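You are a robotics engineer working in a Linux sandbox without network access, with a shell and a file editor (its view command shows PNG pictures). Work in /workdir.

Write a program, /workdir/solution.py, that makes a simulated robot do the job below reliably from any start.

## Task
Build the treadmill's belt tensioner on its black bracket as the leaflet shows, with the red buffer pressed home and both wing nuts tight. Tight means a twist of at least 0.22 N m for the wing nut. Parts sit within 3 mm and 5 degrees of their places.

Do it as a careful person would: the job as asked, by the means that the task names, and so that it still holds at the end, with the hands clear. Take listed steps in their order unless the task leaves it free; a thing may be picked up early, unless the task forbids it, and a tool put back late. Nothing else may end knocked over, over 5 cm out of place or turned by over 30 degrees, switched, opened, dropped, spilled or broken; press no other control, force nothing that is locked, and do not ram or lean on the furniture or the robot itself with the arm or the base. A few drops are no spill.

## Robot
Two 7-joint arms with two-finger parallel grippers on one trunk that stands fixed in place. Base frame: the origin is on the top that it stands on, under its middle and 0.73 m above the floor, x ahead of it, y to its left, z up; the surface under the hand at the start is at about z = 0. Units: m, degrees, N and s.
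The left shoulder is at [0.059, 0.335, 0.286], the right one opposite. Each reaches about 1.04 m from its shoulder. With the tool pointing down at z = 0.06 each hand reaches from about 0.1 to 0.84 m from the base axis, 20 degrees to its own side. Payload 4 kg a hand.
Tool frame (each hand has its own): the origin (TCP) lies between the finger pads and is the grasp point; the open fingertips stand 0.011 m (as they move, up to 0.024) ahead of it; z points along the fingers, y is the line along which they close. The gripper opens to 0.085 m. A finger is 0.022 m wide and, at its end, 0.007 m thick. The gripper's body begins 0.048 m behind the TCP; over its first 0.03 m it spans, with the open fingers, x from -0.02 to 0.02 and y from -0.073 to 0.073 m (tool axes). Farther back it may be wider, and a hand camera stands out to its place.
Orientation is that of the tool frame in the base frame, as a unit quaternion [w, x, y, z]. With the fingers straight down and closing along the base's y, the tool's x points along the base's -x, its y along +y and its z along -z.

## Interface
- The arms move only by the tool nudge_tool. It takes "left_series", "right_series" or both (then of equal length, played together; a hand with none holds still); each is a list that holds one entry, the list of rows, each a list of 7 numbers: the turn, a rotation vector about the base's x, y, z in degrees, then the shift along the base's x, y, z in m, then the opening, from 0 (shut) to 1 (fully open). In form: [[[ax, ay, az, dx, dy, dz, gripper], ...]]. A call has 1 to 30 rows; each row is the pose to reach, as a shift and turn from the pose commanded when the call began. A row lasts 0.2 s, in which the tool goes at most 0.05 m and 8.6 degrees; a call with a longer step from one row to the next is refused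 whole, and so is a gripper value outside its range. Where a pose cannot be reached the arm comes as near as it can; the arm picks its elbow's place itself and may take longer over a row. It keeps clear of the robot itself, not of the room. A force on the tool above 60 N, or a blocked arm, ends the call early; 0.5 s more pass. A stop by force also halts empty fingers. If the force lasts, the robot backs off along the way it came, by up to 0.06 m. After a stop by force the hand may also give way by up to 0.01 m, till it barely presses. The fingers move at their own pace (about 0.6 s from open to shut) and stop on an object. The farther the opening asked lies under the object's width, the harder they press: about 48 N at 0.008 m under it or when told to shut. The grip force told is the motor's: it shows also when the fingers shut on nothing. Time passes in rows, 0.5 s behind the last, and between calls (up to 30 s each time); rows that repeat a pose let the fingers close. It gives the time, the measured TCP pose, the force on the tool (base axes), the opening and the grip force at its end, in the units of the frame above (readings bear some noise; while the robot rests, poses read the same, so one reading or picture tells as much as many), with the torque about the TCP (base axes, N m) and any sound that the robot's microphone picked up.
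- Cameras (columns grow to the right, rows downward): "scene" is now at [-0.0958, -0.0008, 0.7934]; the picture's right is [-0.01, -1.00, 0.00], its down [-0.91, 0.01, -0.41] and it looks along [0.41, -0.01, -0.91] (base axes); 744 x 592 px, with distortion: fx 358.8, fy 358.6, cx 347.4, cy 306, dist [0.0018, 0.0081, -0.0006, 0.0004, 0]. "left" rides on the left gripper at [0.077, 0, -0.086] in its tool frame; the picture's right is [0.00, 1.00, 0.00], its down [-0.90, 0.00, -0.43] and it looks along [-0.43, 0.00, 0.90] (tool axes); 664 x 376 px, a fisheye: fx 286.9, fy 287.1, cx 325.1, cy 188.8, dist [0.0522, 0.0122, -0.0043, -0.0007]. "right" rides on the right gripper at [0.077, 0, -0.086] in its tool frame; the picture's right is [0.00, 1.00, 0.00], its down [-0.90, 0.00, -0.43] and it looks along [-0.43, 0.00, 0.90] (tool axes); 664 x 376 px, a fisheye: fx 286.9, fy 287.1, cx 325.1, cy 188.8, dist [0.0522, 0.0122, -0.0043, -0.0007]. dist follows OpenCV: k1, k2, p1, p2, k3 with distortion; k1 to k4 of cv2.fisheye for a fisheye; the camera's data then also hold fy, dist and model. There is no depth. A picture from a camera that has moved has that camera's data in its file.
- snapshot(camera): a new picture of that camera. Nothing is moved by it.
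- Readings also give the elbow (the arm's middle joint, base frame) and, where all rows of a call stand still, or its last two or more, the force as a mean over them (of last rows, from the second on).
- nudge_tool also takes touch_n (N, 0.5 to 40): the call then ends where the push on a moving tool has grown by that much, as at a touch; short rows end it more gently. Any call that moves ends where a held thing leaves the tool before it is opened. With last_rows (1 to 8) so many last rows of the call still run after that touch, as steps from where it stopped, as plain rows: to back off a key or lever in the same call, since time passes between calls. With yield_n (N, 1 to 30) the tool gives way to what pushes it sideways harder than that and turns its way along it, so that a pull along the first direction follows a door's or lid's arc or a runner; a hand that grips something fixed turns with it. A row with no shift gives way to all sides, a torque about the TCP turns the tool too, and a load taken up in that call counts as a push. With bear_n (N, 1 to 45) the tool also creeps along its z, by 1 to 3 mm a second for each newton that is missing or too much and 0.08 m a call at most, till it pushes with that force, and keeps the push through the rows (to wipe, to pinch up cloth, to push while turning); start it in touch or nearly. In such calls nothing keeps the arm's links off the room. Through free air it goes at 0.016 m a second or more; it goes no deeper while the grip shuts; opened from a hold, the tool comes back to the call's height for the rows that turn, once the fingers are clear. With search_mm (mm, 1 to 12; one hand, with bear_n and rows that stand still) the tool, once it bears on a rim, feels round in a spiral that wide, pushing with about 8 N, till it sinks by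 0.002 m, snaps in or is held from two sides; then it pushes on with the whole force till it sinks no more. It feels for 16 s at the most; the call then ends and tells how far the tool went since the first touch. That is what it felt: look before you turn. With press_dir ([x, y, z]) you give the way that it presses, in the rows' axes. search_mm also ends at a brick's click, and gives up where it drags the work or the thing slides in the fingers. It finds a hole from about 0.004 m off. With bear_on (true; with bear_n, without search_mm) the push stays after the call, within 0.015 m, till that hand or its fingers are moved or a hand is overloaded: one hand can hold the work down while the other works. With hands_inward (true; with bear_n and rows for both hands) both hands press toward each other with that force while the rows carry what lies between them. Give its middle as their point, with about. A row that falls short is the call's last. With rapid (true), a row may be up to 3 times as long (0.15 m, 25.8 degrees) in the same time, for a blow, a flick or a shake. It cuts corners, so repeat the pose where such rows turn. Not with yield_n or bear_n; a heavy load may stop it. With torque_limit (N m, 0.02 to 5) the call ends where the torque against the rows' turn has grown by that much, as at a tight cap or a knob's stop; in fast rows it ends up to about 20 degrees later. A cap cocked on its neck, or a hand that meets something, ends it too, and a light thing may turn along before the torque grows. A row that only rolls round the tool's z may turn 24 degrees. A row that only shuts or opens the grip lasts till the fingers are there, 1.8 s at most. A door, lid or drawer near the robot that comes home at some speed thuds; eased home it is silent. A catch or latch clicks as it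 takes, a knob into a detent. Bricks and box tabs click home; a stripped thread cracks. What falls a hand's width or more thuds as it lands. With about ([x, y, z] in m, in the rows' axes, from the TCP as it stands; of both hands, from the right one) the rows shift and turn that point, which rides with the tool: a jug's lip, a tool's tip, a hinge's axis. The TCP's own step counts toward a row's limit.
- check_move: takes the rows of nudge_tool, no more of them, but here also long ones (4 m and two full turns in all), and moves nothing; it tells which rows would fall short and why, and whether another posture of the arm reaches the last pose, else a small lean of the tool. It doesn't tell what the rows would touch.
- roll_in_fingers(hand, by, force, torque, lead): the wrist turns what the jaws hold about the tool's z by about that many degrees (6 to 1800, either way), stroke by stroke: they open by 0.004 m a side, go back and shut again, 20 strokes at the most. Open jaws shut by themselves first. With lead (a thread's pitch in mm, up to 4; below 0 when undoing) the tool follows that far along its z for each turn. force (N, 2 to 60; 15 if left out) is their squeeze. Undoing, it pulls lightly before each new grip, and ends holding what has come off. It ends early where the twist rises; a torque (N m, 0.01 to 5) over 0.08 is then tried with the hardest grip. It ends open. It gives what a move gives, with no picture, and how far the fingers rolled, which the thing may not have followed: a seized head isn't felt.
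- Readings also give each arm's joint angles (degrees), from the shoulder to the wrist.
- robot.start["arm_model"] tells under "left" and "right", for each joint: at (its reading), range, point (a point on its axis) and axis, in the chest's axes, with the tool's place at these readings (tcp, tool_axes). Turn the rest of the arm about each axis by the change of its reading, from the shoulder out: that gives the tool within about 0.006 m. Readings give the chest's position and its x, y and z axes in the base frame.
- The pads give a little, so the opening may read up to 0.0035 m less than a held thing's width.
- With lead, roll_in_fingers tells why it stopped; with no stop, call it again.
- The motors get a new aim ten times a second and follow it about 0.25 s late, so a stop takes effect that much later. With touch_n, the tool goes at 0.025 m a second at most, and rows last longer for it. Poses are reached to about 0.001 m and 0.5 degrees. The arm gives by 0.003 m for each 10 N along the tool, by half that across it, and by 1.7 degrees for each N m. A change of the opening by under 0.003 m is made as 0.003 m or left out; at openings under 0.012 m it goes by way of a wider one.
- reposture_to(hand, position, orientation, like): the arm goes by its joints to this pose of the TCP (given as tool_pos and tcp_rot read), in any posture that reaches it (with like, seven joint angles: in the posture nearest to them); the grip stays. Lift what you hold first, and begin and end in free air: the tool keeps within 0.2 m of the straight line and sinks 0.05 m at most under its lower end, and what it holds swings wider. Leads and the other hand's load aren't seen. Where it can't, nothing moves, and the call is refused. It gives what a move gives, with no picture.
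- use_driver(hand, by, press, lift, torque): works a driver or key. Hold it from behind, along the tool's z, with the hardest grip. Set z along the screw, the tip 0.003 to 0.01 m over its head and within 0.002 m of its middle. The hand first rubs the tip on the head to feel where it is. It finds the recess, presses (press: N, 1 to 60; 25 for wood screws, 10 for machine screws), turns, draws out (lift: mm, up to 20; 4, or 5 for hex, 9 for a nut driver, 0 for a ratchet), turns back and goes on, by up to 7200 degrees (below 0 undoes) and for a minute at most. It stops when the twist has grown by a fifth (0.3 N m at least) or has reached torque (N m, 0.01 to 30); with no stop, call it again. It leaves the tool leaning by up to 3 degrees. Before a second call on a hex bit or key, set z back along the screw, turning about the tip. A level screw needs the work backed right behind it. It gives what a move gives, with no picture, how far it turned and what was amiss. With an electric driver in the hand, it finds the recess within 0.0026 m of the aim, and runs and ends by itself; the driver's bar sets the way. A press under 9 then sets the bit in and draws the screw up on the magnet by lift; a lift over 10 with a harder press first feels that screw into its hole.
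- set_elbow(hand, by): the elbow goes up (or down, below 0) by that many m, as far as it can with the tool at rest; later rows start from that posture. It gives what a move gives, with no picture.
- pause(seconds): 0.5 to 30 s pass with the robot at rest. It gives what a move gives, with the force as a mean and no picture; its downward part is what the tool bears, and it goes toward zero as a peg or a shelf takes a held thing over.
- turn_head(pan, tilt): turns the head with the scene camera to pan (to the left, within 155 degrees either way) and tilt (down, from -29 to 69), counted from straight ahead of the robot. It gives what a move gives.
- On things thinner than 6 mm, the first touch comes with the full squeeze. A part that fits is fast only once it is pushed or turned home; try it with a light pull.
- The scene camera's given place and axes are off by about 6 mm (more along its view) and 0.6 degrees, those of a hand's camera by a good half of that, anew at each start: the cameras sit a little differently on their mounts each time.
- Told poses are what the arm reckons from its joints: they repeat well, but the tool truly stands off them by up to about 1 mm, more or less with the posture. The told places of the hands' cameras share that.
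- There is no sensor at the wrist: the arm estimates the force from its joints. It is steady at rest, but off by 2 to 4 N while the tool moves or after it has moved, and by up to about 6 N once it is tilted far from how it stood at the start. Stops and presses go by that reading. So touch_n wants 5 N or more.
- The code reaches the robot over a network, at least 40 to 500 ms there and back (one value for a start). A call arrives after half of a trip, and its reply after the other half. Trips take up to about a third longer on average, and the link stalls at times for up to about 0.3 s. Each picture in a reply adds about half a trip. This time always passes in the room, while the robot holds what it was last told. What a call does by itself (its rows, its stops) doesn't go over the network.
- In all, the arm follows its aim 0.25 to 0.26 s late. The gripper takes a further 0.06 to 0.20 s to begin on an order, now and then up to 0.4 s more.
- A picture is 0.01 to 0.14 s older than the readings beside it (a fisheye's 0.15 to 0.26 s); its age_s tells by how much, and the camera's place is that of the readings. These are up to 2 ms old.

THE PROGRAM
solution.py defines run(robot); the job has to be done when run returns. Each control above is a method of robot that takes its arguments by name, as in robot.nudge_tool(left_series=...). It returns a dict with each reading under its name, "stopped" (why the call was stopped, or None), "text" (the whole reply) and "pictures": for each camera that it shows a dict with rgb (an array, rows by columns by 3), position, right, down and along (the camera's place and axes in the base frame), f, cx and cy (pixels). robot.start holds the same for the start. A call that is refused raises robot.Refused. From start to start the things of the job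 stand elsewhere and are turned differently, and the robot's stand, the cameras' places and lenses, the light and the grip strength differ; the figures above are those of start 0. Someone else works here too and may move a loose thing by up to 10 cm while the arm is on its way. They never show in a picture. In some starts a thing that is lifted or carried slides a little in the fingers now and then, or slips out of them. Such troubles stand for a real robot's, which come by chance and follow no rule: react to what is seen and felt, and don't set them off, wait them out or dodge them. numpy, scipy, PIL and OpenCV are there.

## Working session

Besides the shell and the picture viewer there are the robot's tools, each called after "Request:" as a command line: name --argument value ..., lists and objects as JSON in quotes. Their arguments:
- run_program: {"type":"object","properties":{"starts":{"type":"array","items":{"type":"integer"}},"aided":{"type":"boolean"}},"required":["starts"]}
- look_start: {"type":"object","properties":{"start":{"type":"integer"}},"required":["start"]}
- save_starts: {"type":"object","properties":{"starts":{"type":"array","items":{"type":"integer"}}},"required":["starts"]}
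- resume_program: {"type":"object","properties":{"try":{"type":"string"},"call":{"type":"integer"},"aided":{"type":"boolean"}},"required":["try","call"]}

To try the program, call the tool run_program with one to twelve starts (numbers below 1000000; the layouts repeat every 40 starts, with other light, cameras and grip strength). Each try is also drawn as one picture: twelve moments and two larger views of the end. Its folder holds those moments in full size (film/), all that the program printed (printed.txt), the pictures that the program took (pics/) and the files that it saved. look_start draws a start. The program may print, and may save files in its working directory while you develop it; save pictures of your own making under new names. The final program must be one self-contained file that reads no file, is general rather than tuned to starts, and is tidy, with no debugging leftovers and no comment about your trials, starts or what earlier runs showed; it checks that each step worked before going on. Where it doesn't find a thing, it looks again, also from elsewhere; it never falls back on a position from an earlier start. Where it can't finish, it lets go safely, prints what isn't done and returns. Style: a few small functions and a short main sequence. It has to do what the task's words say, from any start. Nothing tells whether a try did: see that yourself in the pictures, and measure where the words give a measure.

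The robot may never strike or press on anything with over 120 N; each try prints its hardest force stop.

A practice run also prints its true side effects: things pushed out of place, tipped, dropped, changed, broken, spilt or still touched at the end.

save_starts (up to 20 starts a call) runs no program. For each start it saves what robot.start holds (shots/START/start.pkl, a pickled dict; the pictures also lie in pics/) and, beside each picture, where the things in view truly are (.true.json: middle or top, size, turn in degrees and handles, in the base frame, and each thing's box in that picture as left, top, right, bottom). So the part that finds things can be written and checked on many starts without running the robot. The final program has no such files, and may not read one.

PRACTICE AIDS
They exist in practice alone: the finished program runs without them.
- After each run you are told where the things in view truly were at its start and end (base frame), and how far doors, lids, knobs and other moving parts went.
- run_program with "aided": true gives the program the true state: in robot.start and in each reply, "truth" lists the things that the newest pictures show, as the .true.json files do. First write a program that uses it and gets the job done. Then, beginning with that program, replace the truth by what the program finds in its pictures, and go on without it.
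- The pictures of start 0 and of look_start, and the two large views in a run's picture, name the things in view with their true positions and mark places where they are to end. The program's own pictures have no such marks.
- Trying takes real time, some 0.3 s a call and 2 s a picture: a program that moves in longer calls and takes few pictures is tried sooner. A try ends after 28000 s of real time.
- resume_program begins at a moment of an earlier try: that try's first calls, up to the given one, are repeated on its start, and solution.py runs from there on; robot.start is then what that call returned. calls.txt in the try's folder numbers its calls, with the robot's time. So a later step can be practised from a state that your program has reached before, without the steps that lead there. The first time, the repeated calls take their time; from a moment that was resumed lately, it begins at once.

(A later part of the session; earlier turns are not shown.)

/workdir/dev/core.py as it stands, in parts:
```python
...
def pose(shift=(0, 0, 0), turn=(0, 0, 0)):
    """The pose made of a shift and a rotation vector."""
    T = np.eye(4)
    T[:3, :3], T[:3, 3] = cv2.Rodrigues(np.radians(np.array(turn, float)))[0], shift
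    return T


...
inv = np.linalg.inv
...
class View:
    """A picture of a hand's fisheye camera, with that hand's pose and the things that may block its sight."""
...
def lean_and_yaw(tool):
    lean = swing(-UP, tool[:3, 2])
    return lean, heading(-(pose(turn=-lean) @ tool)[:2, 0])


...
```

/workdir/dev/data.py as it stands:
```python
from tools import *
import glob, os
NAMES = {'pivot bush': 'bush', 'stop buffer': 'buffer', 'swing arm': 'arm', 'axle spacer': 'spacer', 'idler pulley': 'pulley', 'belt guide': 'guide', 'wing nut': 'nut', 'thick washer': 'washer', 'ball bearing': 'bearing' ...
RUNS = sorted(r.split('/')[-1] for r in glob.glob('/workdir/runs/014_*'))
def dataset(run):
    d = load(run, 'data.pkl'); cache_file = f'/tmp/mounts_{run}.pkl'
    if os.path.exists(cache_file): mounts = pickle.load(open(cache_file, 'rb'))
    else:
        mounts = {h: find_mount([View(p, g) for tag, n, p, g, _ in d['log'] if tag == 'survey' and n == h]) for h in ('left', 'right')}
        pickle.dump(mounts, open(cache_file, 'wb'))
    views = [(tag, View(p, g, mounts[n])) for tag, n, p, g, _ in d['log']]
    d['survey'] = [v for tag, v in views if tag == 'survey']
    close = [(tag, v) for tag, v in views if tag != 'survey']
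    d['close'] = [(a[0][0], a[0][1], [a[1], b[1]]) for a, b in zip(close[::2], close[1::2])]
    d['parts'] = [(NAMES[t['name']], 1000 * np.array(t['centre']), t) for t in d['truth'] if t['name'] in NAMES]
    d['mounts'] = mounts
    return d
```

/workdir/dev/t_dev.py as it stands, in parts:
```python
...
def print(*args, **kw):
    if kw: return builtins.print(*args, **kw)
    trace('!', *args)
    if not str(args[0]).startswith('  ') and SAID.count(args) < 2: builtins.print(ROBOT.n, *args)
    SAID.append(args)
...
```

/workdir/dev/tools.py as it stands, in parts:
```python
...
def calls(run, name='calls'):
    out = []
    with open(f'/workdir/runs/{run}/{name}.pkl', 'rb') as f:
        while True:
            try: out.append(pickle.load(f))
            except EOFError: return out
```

```bash
cd /workdir && cat src/l_place.py src/m_fasten.py src/n_main.py dev/t_log.py dev/t_dev.py
```

```text
# ------------------------------------------------------------------------------------------ placing parts

PECKS = [np.zeros(2)] + [apply(rot_z(angle), (radius, 0, 0))[:2]
                         for radius, step in ((0.9, 60), (1.8, 30), (2.7, 20)) for angle in range(0, 360, step)]


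def locate(job, step, views, held):
    """Finds just where the base of a step stands now, with the round parts on it. Gives how it has moved."""
    base = job.base(step)
    members = [base] + [part for done, part in zip(STEPS, job.fitted[1:])
                        if done.base == step.base and done.kind in ROUND]
    group = Group(members + [(PLATE, base.pose)] * (base.kind == "bracket"), base.pose)
    views = [view.among(part for part in job.things(but=held) if part not in members) for view in views]
    T = refine(group, base.pose, views, (3, 3, 0.3, 0.01, 0.01, 1.5), (7, 5, 4, 3, 2, 2, 1.5, 1.5))
    trace("base", inv(base.pose) @ T, agreement(group, T, views))
    moved = T @ inv(base.pose)
    for part in members:
        part.pose = moved @ part.pose
    return moved


def hover(job, hand, part, hold, goal, step):
    """Brings a held part over a goal, and looks how it is held and where its seat is. Gives the goal as seen."""
    relief, views = job.relief(but=part), []
    tool = goal @ inv(part.grip)
    over = lifted(tool, 26 - relief.room([goal], part.shape.points, 2)[0])
    for shift in ((0, 50, 0), (-50, 0, 0), (0, -50, 0)) if step else ():
        if hand.travel(lifted(pose(tool[:3, :3] @ shift * (1, 1, 0)) @ over, 25), relief, [over, tool]):
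            views.append(hand.look())
    if not hand.travel(over, relief, [tool]):
        return None
    views.append(hand.look())
    if not hand.is_holding:
        raise Missing(f"the {part.kind} has slipped out of the fingers")
    part.grip = fit_held(part, views[-2:], hand.gap / hold.width)
    hand.load = apply(part.grip, part.shape.points)
    if step:
        goal = locate(job, step, [view.among([(part.shape, view.tool @ part.grip)]) for view in views], part) @ goal
    return goal


def wiggle(hand, part):
    """Bears on a held part while turning it to and fro about its pin, so that a second hole finds its pin, too."""
    pressed = lifted(hand.aim @ part.grip, -5)
    hand.move(*(pressed @ rot_z(angle) @ inv(part.grip) for angle in (0, 1, 2, 2, 1, 0, -1, -2, -2, -1, 0)), rest=1)
    trace("wiggle", hand.pose[2, 3] - hand.aim[2, 3], hand.force, hand.torque)


def insert(hand, part, tool, engaged):
    """Lowers a held part onto its pin, and feels round till the hand gets below a height. Tells whether it did."""
    hand.move(lifted(tool, (hand.aim - tool)[2, 3] - 21), step=10, rest=1)
    for shift in PECKS:
        target = pose((*shift, -1)) @ tool
        if shift.any():
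            hand.move(lifted(target, hand.height_over(target) + 2.5), rest=1)
        hand.move(target, step=2, touch_n=7)
        trace("peck", shift, (hand.pose - tool)[:3, 3], hand.force, hand.gap, engaged - tool[2, 3])
        if part.kind == "arm" and hand.pose[2, 3] > engaged:
            wiggle(hand, part)
        part.pose, high = hand.pose @ part.grip, hand.height_over(tool)
        if part.kind != "nut" and high > 2 and hand.pose[2, 3] < engaged + 4 * (part.kind == "arm"):
            hand.move(lifted(target, max(high - 13, -8)), step=1.5, touch_n=26 - np.clip(hand.force[2] - 3, 0, 15))
            trace("push", (hand.pose - tool)[:3, 3], hand.force, hand.gap)
        if hand.pose[2, 3] < engaged:
            return True
    hand.move(lifted(hand.aim, 14), step=10)
    return False


def lay_down(hand, part, tool):
    hand.move(lifted(tool, 5), step=10, rest=1)
    hand.move(lifted(tool, 0.5), step=1.5, touch_n=6)
    trace("laid", (hand.pose - tool)[:3, 3], hand.force)
    part.pose = hand.pose @ part.grip


def bring_over(job, hand, part, hold, step, seat_too):
    """Brings a held part over the best goal that the hand can get to. Gives that goal, and the set it is from."""
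    relief = job.relief(but=part)
    for goals in job.goal_sets(part, step, seat_too):
        for _, goal in best_goals(hand, hold._replace(grip=part.grip), goals, relief, slack=2.2):
            goal = hover(job, hand, part, hold, goal, step if goals.on_seat else None)
            if goal is not None:
                return goal, goals
    raise Trouble(f"there is nowhere to put the {part.kind}")


def deliver(job, hand, part, hold, step):
    """Puts a held part on its pin, or else on the board, to be taken anew. Tells whether it is on its pin."""
    for attempt in range(6):
        goal, goals = bring_over(job, hand, part, hold, step, seat_too=attempt < 3)
        tool = goal @ inv(part.grip)
        is_crowded = job.relief(but=part).crowding(lifted(tool, 3.5)[None], hold.width)[0] == np.inf
        if is_crowded or lean_of(tool) > goals.lean + 5:
            continue
        engaged = (tool + job.seat(step) - goal)[2, 3] + step.entry - 2.5
        if not goals.on_seat:
            lay_down(hand, part, tool)
        elif not insert(hand, part, tool, engaged):
            continue
        hand.let_go(hold.width, 12 if part.kind == "arm" else 16 + 2 * part.shape.middle[2])
        return goals.on_seat
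    raise Trouble(f"the {part.kind} does not go where it should")
# ------------------------------------------------------------------------------------ pressing and turning

STIFFNESS, HARDEST = 3.3, 51


def press_poses(job, last, part, step, turn):
    """Ways (hand, poses) of setting the fingertips on a part at its seat, on both sides of its pin; best first."""
    seat, relief = job.seat(step), job.relief(but=part)
    top = 12 if part.kind == "arm" else 2 * part.shape.middle[2]
    yaws = lean_and_yaw(last.aim)[1] + np.arange(0, 360, 15)
    tools = chain(pose(seat[:3, 3]), [upright_tool(0, 0, top + fingertip(step.straddle), yaw) for yaw in yaws])
    crowded = relief.room(tools, hull(step.straddle)[1], 7) < 3
    options = []
    for hand in job.hands:
        detours = abs(angle_between(tools[:, :3, 0], last.aim[:3, 0]) - turn) / 2 if hand is last else 60
        costs = 100 * crowded + hand.strain(tools) + detours
        options += [(costs[k], hand, tools[k]) for k in np.argsort(costs)[:3] if costs[k] < np.inf]
    above = max(part.pose[2, 3] - seat[2, 3], 0) + 12
    return [(hand, (lifted(T, above), T)) for _, hand, T in sorted(options, key=lambda option: option[0])]


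def bear_down(hand, tool, is_home):
    """Pushes ever harder, till a part is at home or gives way no more. Gives the height that is left over a pose."""
    high = hand.height_over(tool)
    for _ in range(25):
        trace("press", hand.force[2], high, hand.force, hand.gap, hand.heard)
        if is_home(high):
            break
        hand.move(lifted(hand.aim, -min((HARDEST - hand.force[2]) / STIFFNESS, 5)), step=2, rest=1)
        gain, high = high - hand.height_over(tool), hand.height_over(tool)
        if gain < 0.25 and hand.force[2] > HARDEST - 4:
            break
    return high


def press(job, last, part, step, again):
    """Presses a part home, as told by the height of the fingertips, or by the snap of the buffer."""
    def has_snapped():
        return part.kind == "buffer" and "snap" in last.heard + hand.heard

    def is_home(high):
        is_low = high < (-1.2 if part.kind == "buffer" else 0.9)
        return has_snapped() or is_low and (part.kind != "arm" or hand.force[2] > 15)

    hand, (tool,) = job.approach(press_poses(job, last, part, step, 90 * again), part)
    hand.move(opening=step.straddle, rest=1)
    if hand.gap > step.straddle + 4:
        part.pose = lifted(part.pose, 15)
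        hand.let_go(hand.gap, 15)
        raise Trouble(f"the {part.kind} sits too high on its pin")
    hand.move(lifted(tool, -4), step=2, touch_n=9)
    if again:
        hand.move(*[pose((*shift, hand.height_over(tool) - 4)) @ tool for shift in PECKS[18::-1]], step=1)
    high = bear_down(hand, tool, is_home)
    hand.move(lifted(tool, high + 3), step=3)
    hand.let_go(step.straddle, 8)
    if high < (-1.2 if part.kind == "buffer" else -2.5) and not has_snapped():
        raise Missing(f"the {part.kind} is not on its pin")
    part.pose = lifted(job.seat(step), high * (high > 2.4))
    if high > 2.4 and not has_snapped():
        raise Trouble(f"the {part.kind} sticks on its pin")


def stroke_poses(job, last, nut, seat):
    """Ways (hand, poses) of turning a wing nut by half a turn, best first."""
    relief, options = job.relief(but=nut), []
    for hand, off in product(job.hands, (0, -22, 22, -44, 44)):
        yaw = heading(seat[:3, 3] - hand.shoulder) + 270 + off
        tools = chain(upright_tool(*seat[:3, 3] + (2 + fingertip(16)) * UP, yaw), [rot_z(a) for a in range(0, 181, 30)])
        is_crowded = relief.room(tools, hull(48)[1], 14).min() < 0
        cost = hand.strain(tools).mean() + 20 * (hand is not last) + 100 * is_crowded
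        options.append((cost, hand, (lifted(tools[3], 30), *tools[::3])))
    return [(hand, poses) for cost, hand, poses in sorted(options, key=lambda option: option[0]) if cost < np.inf]


def find_wings(job, hand, nut, start):
    """Looks from above which way the wings of a nut on its thread point."""
    hand.move(lifted(start @ rot_z(90), 30), opening=48, rest=2)
    guesses = [nut.pose @ rot_z(yaw) for yaw in range(0, 180, 10)]
    views = [hand.look().among(job.things(but=nut))]
    T, quality = scan(nut.shape, guesses, views, (2, 2, 0), 1, (1.5, 1.5, 0.5, 0.5, 0.5, 20))
    trace("nut", inv(nut.pose) @ T, quality)
    if quality > 0.45:
        nut.pose = placed(rot_z(heading(T[:3, 0])), nut.pose[:3, 3])


def screw(hand, start, angle, height):
    """Turns a wing nut by its hub, half a turn at a stroke, till it has withstood the twist twice running.

    Gives whether it has, and how high it still stands by the turns that were made.
    """
    def at(angle, height):
        return lifted(start @ rot_z(angle), max(height, -0.5))

    hand.move(at(angle, 30))
    hand.move(at(angle, height), step=4, touch_n=9)
    stops = 0
    for _ in range(22):
        hand.move(opening=0, rest=2)
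        if abs(hand.gap - 16) > 3.5:
            break
        goals = [at(a, height - 0.7 - (a - angle) / 360 * PITCH) for a in np.linspace(angle, 180, 3)[1:]]
        stopped = hand.move(*goals, torque_limit=TWIST)
        turned_by = (lean_and_yaw(start)[1] - lean_and_yaw(hand.aim)[1] - angle + 90) % 360 - 90
        trace("stroke", angle, turned_by, hand.gap, hand.force, hand.torque, (hand.pose - start)[:3, 3], height, str(stopped)[:60], hand.heard)
        stops = 0 if not stopped else stops + 1 if turned_by < 30 else 1
        angle, height = angle + turned_by, height - turned_by / 360 * PITCH
        if stops == 2:
            break
        hand.move(opening=48, rest=2)
        if angle > 160:
            angle -= 180
            hand.move(at(angle + 90, height), at(angle, height))
    return stops == 2, height


def tighten(job, last, nut, step, again):
    """Screws a wing nut down till it is tight, and checks by the count of turns that it has come to its seat."""
    seat = job.seat(step)
    height = np.clip(nut.pose[2, 3] - seat[2, 3], 0, step.entry - HUB)
    nut.pose = placed(nut.pose, lifted(seat, height)[:3, 3]) @ rot_z(60 * again)
    hand, (start, *_) = job.approach(stroke_poses(job, last, nut, seat), nut)
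    find_wings(job, hand, nut, start)
    is_tight, height = screw(hand, start, (lean_and_yaw(start)[1] - heading(nut.pose[:3, 0]) + 20) % 180 - 20, height)
    is_gone = hand.gap < 11
    hand.let_go(48 - PLAY)
    if is_gone:
        raise Missing("the wing nut is not on its thread")
    nut.pose = placed(nut.pose, lifted(seat, max(height, 0))[:3, 3])
    find_wings(job, hand, nut, start)
    if not is_tight or height > 2.5:
        raise Trouble("the wing nut is not tight on its seat")


def fasten(job, hand, part, step):
    """Presses or screws a part home, and tells whether it is. One that merely perches on its pin is taken anew."""
    for attempt in range(4):
        try:
            (tighten if step.kind == "nut" else press)(job, hand, part, step, again=attempt > 0)
        except Trouble as trouble:
            is_perched = step.kind != "nut" and (part.pose - job.seat(step))[2, 3] > step.entry - 2
            if isinstance(trouble, Missing) or attempt and is_perched:
                raise
            print(f"{step.kind}: {trouble}")
        else:
            job.loose.remove(part)
            job.fitted.append(part)
            trace("FITTED", step.kind)
            return True
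    return False
# ------------------------------------------------------------------------------------------ the assembly

def install(job, step):
    """Does one step of the leaflet, with further tries where something goes wrong. Tells whether it is done."""
    is_lost = False
    for _ in range(12):
        try:
            if is_lost or job.board is None:
                job.survey()
            is_lost = False
            part, hand, hold = fetch(job, step)
            if deliver(job, hand, part, hold, step):
                return fasten(job, hand, part, step)
        except Trouble as trouble:
            print(f"{step.kind}: {trouble}")
            is_lost = isinstance(trouble, Missing) or any(len(hand.load) for hand in job.hands)
            for hand in job.hands:
                hand.set_down()
    return False


def run(robot):
    job = Job(robot)
    try:
        for hand in job.hands:
            hand.straighten()
        for step in STEPS:
            if not install(job, step):
                break
        for hand in job.hands:
            job.park(hand)
    except Trouble as trouble:
        print(trouble)
    if job.steps_left():
        print("Not done:", ", ".join(step.kind for step in job.steps_left()))
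import pickle, time, os
np.set_printoptions(suppress=True, precision=2, linewidth=170)
class Logged:
    """Development only: records every call and reply."""
    def __init__(self, robot):
        self.robot, self.start, self.Refused = robot, robot.start, robot.Refused
        self.file = open('calls.pkl', 'wb'); self.truth = {}; self.n = 0; self.clock = 0
        self.note('start', {}, dict(robot.start))
    def note(self, name, args, reply):
        pickle.dump((name, args, reply), self.file); self.file.flush()
        if isinstance(reply, dict):
            self.clock = reply.get('clock', self.clock)
            for t in reply.get('truth') or []:
                self.truth[(t['name'], round(t['centre'][0], 2), round(t['centre'][1], 2))] = t
    def __getattr__(self, name):
        def call(**args):
            self.n += 1
            try: reply = getattr(self.robot, name)(**args)
            except self.Refused as e:
                print('REFUSED', name, e); self.note(name, args, str(e)); raise
            self.note(name, args, dict(reply))
            if name == 'check_move' and 'short' in reply['text']: print('   check:', reply['text'][:150].replace('\n', ' '))
            if reply.get('stopped') and 'as much as was asked' not in reply['stopped']: print('   STOP', self.n, name, reply['stopped'][:200])
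            return reply
        return call
ROBOT = None
def short(x):
    if isinstance(x, np.ndarray) and x.shape == (4, 4):
        return '<' + short(x[:3, 3]) + ' ' + short(turn_of(x)) + '>'
    if isinstance(x, np.ndarray): return ','.join(f'{v:.1f}' for v in x)
    return f'{x:.2f}' if isinstance(x, (float, np.floating)) else str(x)
TRACE = open('trace.txt', 'w')
TRACES = open('trace.pkl', 'wb')
def trace(*args, **more):
    pickle.dump((ROBOT.n, [a if isinstance(a, (str, float, int, np.ndarray, np.floating)) else str(a) for a in args], more), TRACES); TRACES.flush()
    print(f'{ROBOT.n} {ROBOT.clock:.0f}s', *map(short, args), file=TRACE, flush=True)
import builtins, traceback
SAID = []
def print(*args, **kw):
    if kw: return builtins.print(*args, **kw)
    trace('!', *args)
    if not str(args[0]).startswith('  ') and SAID.count(args) < 2: builtins.print(ROBOT.n, *args)
    SAID.append(args)
plain_run = run
def run(robot):
    global ROBOT
    ROBOT = Logged(robot); t0 = time.time()
    try: plain_run(ROBOT)
    except Exception as e: print('CRASH', repr(e)); traceback.print_exc(file=TRACE)
    finally: trace('end real', time.time() - t0, 'cpu', time.process_time())

plain_fetch = fetch
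def fetch(job, step):
    trace('fetch', step.kind, board=job.board, loose=[(p.kind, p.pose) for p in job.loose], fitted=[(p.kind, p.pose) for p in job.fitted])
    return plain_fetch(job, step)
```

```bash
cd /workdir && for f in h1 h2 h3 h4 h5 sub tools smoke; do echo "## $f"; cat dev/$f.py; done; ls -la /tmp/held.pkl; nproc; free -g
```

```text
## h1
"""Collects the held-part records with truth."""
from rd import *
import glob
out=[]
for f in sorted(glob.glob('/workdir/runs/02[1245]*/trace.pkl')):
    run=f.split('/')[-2]; V=views(run); prev=None
    for n,a,m in calls(run,'trace'):
        if a[0]!='held' or 'squeeze' not in m: continue
        kind=a[1]; vs=[v for v in V if v.n<=n][-2:]; vs=[v for v in vs if v.hand==vs[-1].hand and v.force>1.5 and abs(v.gap-vs[-1].gap)<2]
        if not vs: continue
        est=apply(vs[-1].tool@m['grip'],SHAPES[kind].middle); es=[]
        for v in vs:
            ts=[apply(inv(v.tool),c) for c,t in true(v,kind)]; ts=[t for t in ts if norm(t-apply(m['grip'],SHAPES[kind].middle))<16]
            es+=ts[:1]
        if not es: continue
        for v in vs: v.rgb=np.uint8(v.rgb*255+.5)
        out.append(dict(run=run,n=n,kind=kind,views=vs,grip=m['grip'],squeeze=m['squeeze'],true=np.mean(es,0),fits=a[2:],lean=lean_of(vs[-1].tool)))
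pickle.dump(out,open('/tmp/held.pkl','wb')); print(len(out))
## h2
from tools import *
R=pickle.load(open('/tmp/held.pkl','rb'))
for r in R:
    mid=SHAPES[r['kind']].middle; g=r['grip']; f=r['fits']; k=int(np.argmax(f[1::2])); T=g@f[2*k]
    d=r['true']-apply(g,mid); e=apply(T,mid)-r['true']
    if k or abs(d[2])>2.6 or abs(e[0])>3.2: print(r['run'][1:3],r['run'][9:],r['n'],r['kind'],f"lean {r['lean']:.0f} true-prior",d.round(1),'chosen',k,'err',e.round(1),np.round(f[1::2],2))
## h3
from tools import *
from collections import defaultdict
R=pickle.load(open('/tmp/held.pkl','rb')); D=defaultdict(list); M={}
for r in R:
    mid=SHAPES[r['kind']].middle; g=r['grip']; f=r['fits']; T=g@f[0]
    key=r['run'][1:3]+r['run'][9:],r['views'][0].hand[0]; M[key]=err(r['views'][0].mount)
    D[key].append(np.r_[r['true']-apply(g,mid),r['true']-apply(T,mid),f[1]])
rows=[(k,np.median(D[k],0),len(D[k])) for k in D if len(D[k])>2]
print('all',np.std([m for k,m,n in rows],0),np.mean([m for k,m,n in rows],0))
for k,m,n in sorted(rows,key=lambda r:-abs(r[1][0]))[:9]: print(k,n,m.round(1),'mount',M[k].round(1))
for r in R:
    if r['run']=='025_start235': print(r['n'],r['kind'],r['views'][0].hand,apply(r['grip'],SHAPES[r['kind']].middle).round(1),r['true'].round(1),round(r['fits'][1],2))
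## h4
from tools import *
import glob
rows=[]
for f in sorted(glob.glob('/workdir/runs/02[1245]*/calls.pkl')):
    r=pickle.load(open(f,'rb'))[2]
    for h in ('left','right'):
        T=pose(np.multiply(r[h+'_tool_pos'],1000),Rotation.from_quat(np.roll(r[h+'_tcp_rot'],-1)).as_rotvec(degrees=True))
        v=View(r['pictures'][h],85); E=inv(T)@v.tool; rows.append((f.split('/')[-2][1:],h[0],np.r_[E[:3,3],turn_of(E)],r['pictures'][h]['f'],r['pictures'][h]['rgb'].shape))
A=np.array([r[2] for r in rows]); print(A.mean(0),A.std(0),abs(A).max(0),{r[4] for r in rows})
for r in rows:
    if '235' in r[0] or '188' in r[0]: print(r)
C=calls('025_start235')
for n in (76,92,704):
    r=C[n-1][2] if 'right_tool_pos' in C[n-1][2] else C[n-2][2]; h='right'
    T=pose(np.multiply(r[h+'_tool_pos'],1000),Rotation.from_quat(np.roll(r[h+'_tcp_rot'],-1)).as_rotvec(degrees=True))
    v=View(C[n][2]['pictures'][h],85); E=inv(T)@v.tool; print(n,E[:3,3],turn_of(E),[(t['name'],t['centre']) for t in C[n][2]['truth'] if 'buffer' in t['name']],T[:3,3],T[:3,0])
## h5
from tools import *
import glob
def tool(r,h): return pose(np.multiply(r[h+'_tool_pos'],1000),Rotation.from_quat(np.roll(r[h+'_tcp_rot'],-1)).as_rotvec(degrees=True))
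rows=[]
for f in sorted(glob.glob('/workdir/runs/02[245]*/calls.pkl')):
    run=f.split('/')[-2]; C=calls(run); D={'left':[],'right':[]}
    for name,args,r in C:
        if isinstance(r,dict) and 'left_tool_pos' in r: last=r
        if name=='snapshot':
            h=args['camera']; E=inv(tool(last,h))@View(r['pictures'][h],85).tool; D[h].append(np.r_[E[:3,3],turn_of(E)])
    for h in D:
        E=inv(tool(C[0][2],h))@View(C[0][2]['pictures'][h],85).tool
        rows.append((run[1:],h[0],np.r_[E[:3,3],turn_of(E)],np.mean(D[h],0),np.std(D[h],0)))
A,B,S=(np.array([r[k] for r in rows]) for k in (2,3,4))
print('start sd',A.std(0),'mean sd',B.std(0),'diff',(A-B).mean(0),(A-B).std(0),'within',S.mean(0))
for r in rows:
    if abs(r[3][:3]).max()>.3 or abs(r[2][:3]).max()>.6: print(r[0],r[1],r[2],r[3])
r=C[0][2]; print(r['left_tool_pos'],r['left_tcp_rot'],{k:v for k,v in r['pictures']['left'].items() if k!='rgb'}); print(C[-1][0],[ (n,list(r)) for n,a,r in C if n=='snapshot'][0])
## sub
def sub(f, a, b):
    f = '/workdir/src/' + f + '.py'
    s = open(f).read(); assert s.count(a) == 1, (f, s.count(a), a); open(f, 'w').write(s.replace(a, b))
def cut(f, a, b, new):
    """Replaces from the start of a up to (not including) b."""
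    f = '/workdir/src/' + f + '.py'
    s = open(f).read(); assert s.count(a) == 1, (f, s.count(a), a); i = s.index(a); j = s.index(b, i + 1) if b else len(s)
    open(f, 'w').write(s[:i] + new + s[j:])
## tools
import sys, pickle, time
sys.path.insert(0, '/workdir/dev')
from core import *
import core
core.trace = lambda *a, **k: None
np.set_printoptions(suppress=True, precision=2, linewidth=170)
def load(run, name='log.pkl'):
    return pickle.load(open(f'/workdir/runs/{run}/{name}', 'rb'))
def err(mount):
    E = inv(MOUNT) @ mount
    return np.r_[E[:3, 3], turn_of(E)]
def show(T):
    return f'{T[:3, 3]} tilt {angle_between(T[:3, 2], UP):.1f} az {heading(T[:3, 2]):.0f} yaw {heading(T[:3, 0]):.1f}'
def overlay(v, items, centre, half=45, s=4, text=''):
    c = np.round(v.project(np.array(centre, float))).astype(int)
    im = cv2.getRectSubPix((v.rgb[:, :, ::-1] * 255).astype(np.uint8), (2 * half + 1, 2 * half + 1), (float(c[0]), float(c[1])))
    im = cv2.resize(im, None, fx=s, fy=s, interpolation=cv2.INTER_CUBIC)
    for shape, T in items:
        for u in (v.outline(shape, T)[1] - c + half + .5) * s - .5:
            cv2.circle(im, tuple(int(k) for k in np.round(u)), 1 if s > 2.5 else 0, (255, 0, 255), -1)
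    cv2.putText(im, text, (3, 13), 0, 0.45, (0, 255, 255), 1)
    return im
def grid(ims, cols, out='/tmp/s.png'):
    h, w = max(i.shape[0] for i in ims), max(i.shape[1] for i in ims)
    ims = [np.pad(i, ((0, h - i.shape[0]), (0, w - i.shape[1]), (0, 0))) for i in ims]
    while len(ims) % cols: ims.append(0 * ims[0])
    cv2.imwrite(out, np.vstack([np.hstack(ims[i:i + cols]) for i in range(0, len(ims), cols)]))
def calls(run, name='calls'):
    out = []
    with open(f'/workdir/runs/{run}/{name}.pkl', 'rb') as f:
        while True:
            try: out.append(pickle.load(f))
            except EOFError: return out
## smoke
"""Runs solution.py against a crude stand-in robot with vision stubbed out, to catch slips in the code."""
import sys, os, pickle, numpy as np
sys.path.insert(0, '/workdir/dev'); os.makedirs('/tmp/smoke', exist_ok=True); os.chdir('/tmp/smoke')
from tools import calls, Rotation
import e5
S = {'__name__': 'solution'}; exec(compile(open('/workdir/solution.py').read(), 'solution.py', 'exec'), S)
pose, inv = S['pose'], np.linalg.inv
run = '014_start' + (sys.argv[1] if len(sys.argv) > 1 else '63'); ref = e5.setup(run); C = calls(run)
pic = next(c[2]['pictures']['right'] for c in C if c[0] == 'snapshot' and c[1]['camera'] == 'right')
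class Fake:
    class Refused(Exception): pass
    def __init__(self):
        self.start = C[0][2]; self.r = dict(self.start); self.strokes = 0
        self.T = {h: pose(np.multiply(self.r[h + '_tool_pos'], 1000), Rotation.from_quat(np.roll(self.r[h + '_tcp_rot'], -1)).as_rotvec(degrees=True)) for h in ('left', 'right')}
    def reply(self, stopped=None):
        for h, T in self.T.items():
            self.r[h + '_tool_pos'] = T[:3, 3] / 1000; self.r[h + '_tcp_rot'] = np.roll(Rotation.from_matrix(T[:3, :3]).as_quat(), 1)
        return dict(self.r, stopped=stopped, text='', heard='snap')
    def nudge_tool(self, touch_n=None, torque_limit=None, **series):
        (key, (rows,)), = series.items(); h = key[:-7]; rows = np.array(rows); assert 1 <= len(rows) <= 30 and (0 <= rows[:, 6]).all() and (rows[:, 6] <= 1).all()
        full = np.vstack([np.zeros(7), rows]); assert np.linalg.norm(np.diff(full[:, 3:6], axis=0), axis=1).max() <= .05
        R = Rotation.from_rotvec(full[:, :3], degrees=True); assert np.degrees((R[1:] * R[:-1].inv()).magnitude()).max() <= 8.6
        row, stopped, o = rows[-1], None, rows[-1][6] * 85.3
        if torque_limit:
            self.strokes += 1
            if self.strokes % 13 in (12, 0): row, stopped = rows[0], 'torque'
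        if touch_n and sys._getframe(1).f_code.co_name != 'x' and any(f.name.startswith('press') for f in __import__('traceback').extract_stack()): row = row + [0, 0, 0, 0, 0, 0.004, 0]; stopped = 'line'
        if any(f.name == 'bear_down' for f in __import__('traceback').extract_stack()): row = row * [0, 0, 0, 0, 0, 0, 1]; stopped = 'x'
        self.T[h] = S['placed'](pose(turn=row[:3]) @ self.T[h], self.T[h][:3, 3] + 1000 * row[3:6])
        was = 1000 * self.r[h + '_finger_gap']
        if o < was - 9.5 or o > was: self.r[h + '_finger_gap'] = (16 if o == 0 and (was > 40 or abs(was - 16) < .01) and any(f.name == "screw" for f in __import__("traceback").extract_stack()) else o + 6 if o < was and any(f.name == 'grip' for f in __import__('traceback').extract_stack()) else o) / 1000; self.r[h + '_finger_force'] = 30 * (o < was)
        return self.reply(stopped)
    def check_move(self, **k): return {'text': ''}
    def reposture_to(self, hand, position, orientation, like):
        self.T[hand] = pose(np.multiply(position, 1000), Rotation.from_quat(np.roll(orientation, -1)).as_rotvec(degrees=True)); return self.reply()
    def snapshot(self, camera):
        M = self.T[camera] @ S['MOUNT']
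        return dict(self.reply(), pictures={camera: dict(pic, position=M[:3, 3] / 1000, right=M[:3, 0], down=M[:3, 1], along=M[:3, 2])})
real = dict(S); Job = S['Job']; JOB = []
init = Job.__init__
def remember(self, robot): init(self, robot); JOB.append(self)
Job.__init__ = remember
def refine(shape, start, views, *a, **k): real['refine'](shape, start, views, *a[:1], widths=(2,)); return start
S['refine'] = refine; S['agreement'] = lambda *a: (real['agreement'](*a), 0.8)[1]; S['find_mount'] = lambda v: S['MOUNT'].copy()
S['scan'] = lambda shape, guesses, *a, **k: (guesses[0], 0.7)
def fit_lying(kind, middle, views, *a, **k):
    T = min((p for p in JOB[0].loose if p.kind == kind), key=lambda p: np.linalg.norm(p.middle - middle)).pose
    return (pose((*T[:2, 3], 9), S['swing'](T[:3, 2], S['UP'])) @ S['placed'](T, (0, 0, 0)) if kind in ('nut', 'spacer') and .8 < T[2, 2] < .92 else T), 0.8
S['fit_lying'] = fit_lying; S['shows_holes'] = lambda T, v: 0
S['Overview'].find_board = lambda self: ref.board; S['Overview'].keep_to = lambda self, b: None
S['Overview'].find_parts = lambda self, *a: JOB[0].loose or [S['Part'](p.kind, p.pose) for p in ref.loose]
S['run'](Fake()); print('fitted', len(JOB[0].fitted) - 1)
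if os.path.exists('trace.txt'): os.system('grep -A30 Traceback trace.txt | tail -8')
-rw-r--r-- 1 agent agent 869797186 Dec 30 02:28 /tmp/held.pkl
2
               total        used        free      shared  buff/cache   available
Mem:               3           0           1           0           2           3
Swap:              0           0           0
```

```bash
cd /workdir && cat dev/rd.py; export OMP_NUM_THREADS=1; cd dev && timeout 550 ./py h5.py 2>&1 | tail -40
```

```text
"""Views of a logged run, with truth."""
from data import *
def views(run):
    C=calls(run); out=[]
    for n,(name,args,r) in enumerate(C):
        if isinstance(r,dict) and 'left_finger_gap' in r: last=r
        if name=='snapshot':
            h=args['camera']; gap=1000*last[h+'_finger_gap']
            v=View(r['pictures'][h],gap); v.n,v.hand,v.gap,v.truth=n,h,gap,r.get('truth') or []; v.force=last[h+'_finger_force']; out.append(v)
    f=f'/tmp/mounts_{run}.pkl'
    if os.path.exists(f): M=pickle.load(open(f,'rb'))
    else:
        M={h:find_mount([v for v in out if v.hand==h and v.gap>84][:4]) for h in('left','right')}; pickle.dump(M,open(f,'wb'))
    for v in out: v.mount=M[v.hand]
    return out
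def true(v,kind):
    return [(1000*np.array(t['centre']),t) for t in v.truth if NAMES.get(t['name'])==kind]
start sd [0.43 0.3  0.25 0.06 0.05 0.07] mean sd [0.34 0.23 0.17 0.03 0.04 0.05] diff [-0.06  0.02  0.03  0.02 -0.01  0.  ] [0.36 0.47 0.19 0.08 0.08 0.04] within [0.22 0.21 0.17 0.05 0.05 0.04]
22_start170 l [-0.4  -0.17 -0.38 -0.02 -0.02  0.08] [ 0.15 -0.37 -0.17  0.01 -0.01  0.04]
22_start171 l [-0.04  0.82  0.04 -0.01 -0.01  0.1 ] [-0.35 -0.51 -0.    0.   -0.02  0.07]
22_start182 l [ 0.21 -0.64  0.32 -0.04  0.05  0.07] [ 0.31  0.14  0.02  0.   -0.04  0.06]
22_start183 l [-0.35  0.3  -0.02  0.01  0.06  0.03] [ 0.08 -0.32 -0.23 -0.03 -0.02 -0.  ]
22_start184 l [-0.24 -0.65 -0.34  0.04 -0.03  0.02] [ 0.4   0.03 -0.11 -0.01  0.03  0.08]
22_start188 l [ 2.28 -0.24  0.98  0.01 -0.02  0.03] [ 1.64  0.22  0.72 -0.   -0.01 -0.  ]
22_start192 l [-0.5   0.18  0.1  -0.01 -0.    0.01] [ 0.34 -0.02 -0.13 -0.03 -0.01 -0.  ]
22_start199 l [ 0.34  0.27  0.13  0.05  0.02 -0.07] [-0.24  0.33 -0.07 -0.04  0.04 -0.04]
24_start125 l [ 0.01 -0.33  0.02  0.05 -0.06  0.11] [ 0.41 -0.14  0.03  0.05  0.03  0.08]
24_start128 l [-0.37 -0.19  0.03 -0.05  0.06  0.04] [ 0.13 -0.38 -0.02 -0.03 -0.01 -0.03]
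24_start200 l [-0.27  0.26 -0.17 -0.03 -0.05  0.09] [ 0.01 -0.46 -0.13  0.01  0.02  0.04]
24_start219 l [ 0.49  0.17 -0.2   0.13  0.04  0.04] [-0.3   0.06  0.02 -0.02  0.03  0.09]
24_start221 l [ 0.05  0.47 -0.15  0.02  0.04  0.12] [-0.29 -0.35 -0.17 -0.02  0.01  0.06]
24_start225 l [-0.52  0.22 -0.01 -0.06 -0.08  0.05] [-0.05 -0.46 -0.22  0.03 -0.01  0.04]
24_start226 l [ 0.06 -0.13 -0.24 -0.01 -0.03 -0.12] [ 0.31 -0.03 -0.17  0.02 -0.02 -0.11]
24_start227 l [ 0.25 -0.35  0.04  0.03  0.03 -0.12] [ 0.25  0.47 -0.05 -0.05 -0.01 -0.09]
25_start202 l [-0.21  0.05  0.3   0.09 -0.08  0.01] [ 0.05 -0.44  0.19 -0.02  0.06  0.  ]
25_start212 l [-0.05  0.38  0.24 -0.   -0.08  0.04] [-0.06 -0.36 -0.11 -0.02  0.04  0.05]
25_start220 l [ 0.34 -0.03  0.24 -0.05  0.03  0.08] [-0.17  0.33 -0.02  0.01 -0.02  0.02]
25_start229 l [ 0.36  0.74  0.45 -0.04  0.11  0.05] [-0.43 -0.28 -0.05  0.   -0.08  0.04]
25_start230 l [-0.34  0.36 -0.24  0.02 -0.03 -0.06] [-0.03 -0.3  -0.12 -0.02  0.01 -0.04]
25_start232 l [-0.54  0.32  0.06  0.02 -0.03  0.03] [ 0.09 -0.56 -0.01 -0.01  0.02  0.05]
25_start234 l [-0.18 -0.43 -0.18  0.05 -0.1  -0.07] [ 0.48  0.09  0.01  0.02  0.   -0.01]
25_start235 l [-0.07 -0.2   0.06 -0.04  0.05 -0.1 ] [-0.01  0.41 -0.13  0.02 -0.01 -0.05]
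25_start235 r [ 2.05  0.17  0.76 -0.06 -0.03 -0.03] [ 2.    0.05  0.84  0.02  0.03 -0.06]
25_start236 l [-0.27 -0.33  0.06 -0.01 -0.06 -0.04] [ 0.41  0.31 -0.    0.02  0.09 -0.02]
25_start237 l [-0.35 -0.35 -0.24 -0.05 -0.03  0.09] [ 0.22 -0.37 -0.2   0.02 -0.03  0.06]
25_start238 l [ 0.08 -0.6  -0.01  0.01  0.03 -0.06] [ 0.31  0.47  0.04 -0.02  0.    0.01]
[0.4684, 0.2763, 0.3028] [0.001, 0.0, 1.0, -0.001] {'position': array([0.39, 0.28, 0.39]), 'right': array([-0.,  1., -0.]), 'down': array([0.9 , 0.  , 0.43]), 'along': array([ 0.43, -0.  , -0.9 ]), 'f': 286.9, 'cx': 325.1, 'cy': 188.8, 'fy': 287.1, 'dist': array([ 0.05,  0.01, -0.  , -0.  ]), 'model': 'fisheye', 'age_s': 0.241}
nudge_tool ('snapshot', ['stopped', 'text', 'taken', 'truth', 'pictures'])
```

```bash
cd /workdir/dev && cat > h6.py <<'E'
from tools import *
def tool(r,h): return pose(np.multiply(r[h+'_tool_pos'],1000),Rotation.from_quat(np.roll(r[h+'_tcp_rot'],-1)).as_rotvec(degrees=True))
for run in sys.argv[1:]:
    C=calls(run); k={'left':0,'right':0}
    for n,(name,args,r) in enumerate(C):
        if isinstance(r,dict) and 'left_tool_pos' in r: last=r
        if name=='snapshot':
            h=args['camera']; T=tool(last,h); V=View(r['pictures'][h],85).tool; k[h]+=1
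            if h=='left' and k[h]<22 or k[h]<7: print(run,n,h,T[:3,3].round(0),round(lean_and_yaw(T)[1]),'base',(V-T)[:3,3],'tool',(inv(T)@V)[:3,3], r['pictures'][h]['position'].tolist() if k[h]==1 else '')
E
export OMP_NUM_THREADS=1; ./py h6.py 025_start238 025_start232
```

```text
025_start238 7 right [ 370. -449.  275.] -180 base [-0.03 -0.31  0.  ] tool [-0.03  0.31 -0.  ] [0.4469, -0.4495, 0.3606]
025_start238 10 right [ 370. -120.  275.] -180 base [-0.18 -0.44 -0.14] tool [-0.18  0.44  0.14] 
025_start238 13 right [ 210. -120.  275.] 180 base [ 0.2  -0.19 -0.01] tool [ 0.19  0.19 -0.05] 
025_start238 16 right [ 239. -520.  275.] 180 base [ 0.28 -0.05 -0.03] tool [ 0.28  0.05 -0.04] 
025_start238 21 left [370. 450. 275.] 180 base [-0.2  -0.29  0.18] tool [-0.2   0.29 -0.18] [0.4465, 0.4496, 0.3604]
025_start238 24 left [370. 120. 275.] 180 base [-0.22 -0.42 -0.  ] tool [-0.22  0.42  0.  ] 
025_start238 27 left [210. 120. 275.] -180 base [ 0.11 -0.49 -0.01] tool [ 0.11  0.49 -0.02] 
025_start238 30 left [240. 520. 275.] -180 base [-0.12 -0.77  0.18] tool [-0.17  0.77 -0.14] 
025_start238 35 right [200. 178. 119.] -60 base [-0.08 -0.18  0.14] tool [-0.12 -0.16 -0.14] 
025_start238 37 right [299. 235. 119.] -60 base [-0.11 -0.18  0.37] tool [-0.1  -0.18 -0.37] 
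025_start238 345 left [ 245. -148.  121.] 120 base [-0.45 -0.69  0.01] tool [ 0.38  0.74 -0.01] 
025_start238 347 left [ 148. -205.  121.] 120 base [-0.06 -0.66  0.24] tool [ 0.54  0.38 -0.24] 
025_start238 350 left [ 220. -222.   57.] 107 base [-0.24 -0.24 -0.04] tool [0.16 0.29 0.04] 
025_start238 357 left [207. -62. 178.] 119 base [-0.45 -0.36 -0.42] tool [0.1  0.57 0.42] 
025_start238 360 left [227.   6. 177.] 119 base [-0.32 -0.68 -0.04] tool [0.44 0.6  0.05] 
025_start238 363 left [295. -13. 177.] 119 base [-0.22 -0.53 -0.18] tool [0.35 0.45 0.18] 
025_start238 366 left [251. -38. 152.] 119 base [-0.33 -0.31  0.03] tool [ 0.11  0.44 -0.03] 
025_start238 388 left [ 216. -145.  148.] 90 base [-0.11 -0.28 -0.35] tool [0.28 0.11 0.35] 
025_start238 390 left [  92. -145.  149.] 90 base [ 0.05 -0.79 -0.06] tool [ 0.79 -0.06  0.06] 
025_start238 393 left [ 150. -196.   69.] 119 base [-0.03 -0.57 -0.04] tool [0.48 0.31 0.04] 
025_start238 400 left [207. -64. 177.] 119 base [-0.24 -0.77 -0.27] tool [0.56 0.58 0.28] 
025_start238 403 left [226.   4. 176.] 119 base [-0.28 -0.47  0.25] tool [ 0.27  0.47 -0.25] 
025_start238 406 left [294. -15. 176.] 119 base [-0.32 -0.77 -0.18] tool [0.51 0.66 0.18] 
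025_start238 409 left [250. -40. 152.] 119 base [-0.14 -0.56  0.14] tool [ 0.42  0.4  -0.13] 
025_start238 424 left [ 410. -149.  122.] 120 base [-0.59 -0.47 -0.15] tool [0.12 0.74 0.15] 
025_start238 426 left [ 312. -205.  121.] 120 base [-0.24 -0.48 -0.13] tool [0.3  0.45 0.14] 
025_start238 429 left [ 385. -221.   57.] 122 base [-0.37 -0.73  0.15] tool [ 0.42  0.71 -0.15] 
025_start232 7 right [ 370. -450.  275.] -180 base [ 0.12  0.31 -0.11] tool [ 0.13 -0.31  0.11] [0.4464, -0.4497, 0.3608]
025_start232 10 right [ 369. -120.  275.] -180 base [ 0.31 -0.1  -0.1 ] tool [0.31 0.1  0.1 ] 
025_start232 13 right [ 210. -120.  275.] 180 base [ 0.29 -0.03  0.05] tool [ 0.27  0.03 -0.12] 
025_start232 16 right [ 240. -520.  275.] 180 base [0.42 0.24 0.21] tool [ 0.35 -0.24 -0.31] 
025_start232 21 left [370. 450. 275.] -180 base [ 0.47  0.48 -0.15] tool [ 0.47 -0.48  0.15] [0.4471, 0.4505, 0.3606]
025_start232 24 left [370. 120. 275.] -180 base [0.36 0.32 0.16] tool [ 0.36 -0.32 -0.16] 
025_start232 27 left [210. 120. 275.] -180 base [0.76 0.31 0.11] tool [ 0.7  -0.31 -0.3 ] 
025_start232 30 left [239. 520. 275.] 180 base [0.68 0.11 0.06] tool [ 0.64 -0.12 -0.24] 
025_start232 36 right [ 14. 160. 171.] -90 base [0.16 0.09 0.13] tool [ 0.12  0.13 -0.14] 
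025_start232 38 right [126. 163. 145.] -90 base [ 0.44 -0.14  0.14] tool [-0.09  0.4  -0.26] 
025_start232 133 left [398. 151. 145.] 150 base [ 0.65  0.5  -0.09] tool [ 0.31 -0.76  0.09] 
025_start232 135 left [316.   9. 146.] 150 base [0.66 0.23 0.12] tool [ 0.46 -0.53 -0.11] 
025_start232 138 left [384.  27. 114.] -121 base [0.23 0.24 0.  ] tool [ 0.33  0.07 -0.  ] 
025_start232 145 left [199.  90. 134.] 90 base [0.62 0.16 0.11] tool [-0.16 -0.62 -0.1 ] 
025_start232 148 left [250. 140. 134.] 90 base [0.53 0.54 0.15] tool [-0.54 -0.53 -0.15] 
025_start232 151 left [299.  90. 134.] 90 base [0.61 0.31 0.22] tool [-0.31 -0.62 -0.22] 
025_start232 154 left [249.  91. 109.] 90 base [0.62 0.34 0.04] tool [-0.33 -0.62 -0.04] 
025_start232 173 left [365. 272. 119.] 150 base [ 0.47  0.18 -0.15] tool [ 0.32 -0.39  0.15] 
025_start232 175 left [311. 178. 118.] 150 base [ 0.46  0.28 -0.01] tool [ 0.25 -0.48  0.01] 
025_start232 178 left [381. 200.  52.] 155 base [ 0.65  0.24 -0.22] tool [ 0.48 -0.5   0.23] 
025_start232 185 left [216.  69. 133.] 135 base [0.44 0.51 0.1 ] tool [-0.05 -0.67 -0.1 ] 
025_start232 188 left [215. 140. 133.] 135 base [0.23 0.34 0.01] tool [-0.08 -0.41 -0.01] 
025_start232 191 left [286. 141. 133.] 135 base [ 0.31  0.35 -0.35] tool [-0.02 -0.47  0.35] 
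025_start232 194 left [250. 104. 109.] 135 base [ 0.69  0.5  -0.07] tool [ 0.14 -0.84  0.07] 
025_start232 207 left [300. 299. 127.] 180 base [0.53 0.07 0.24] tool [ 0.43 -0.07 -0.39] 
025_start232 209 left [300. 182. 127.] 180 base [ 0.34  0.79 -0.18] tool [ 0.38 -0.79  0.07] 
025_start232 212 left [320. 246.  55.] -147 base [0.34 0.42 0.1 ] tool [ 0.51 -0.17 -0.09] 
```

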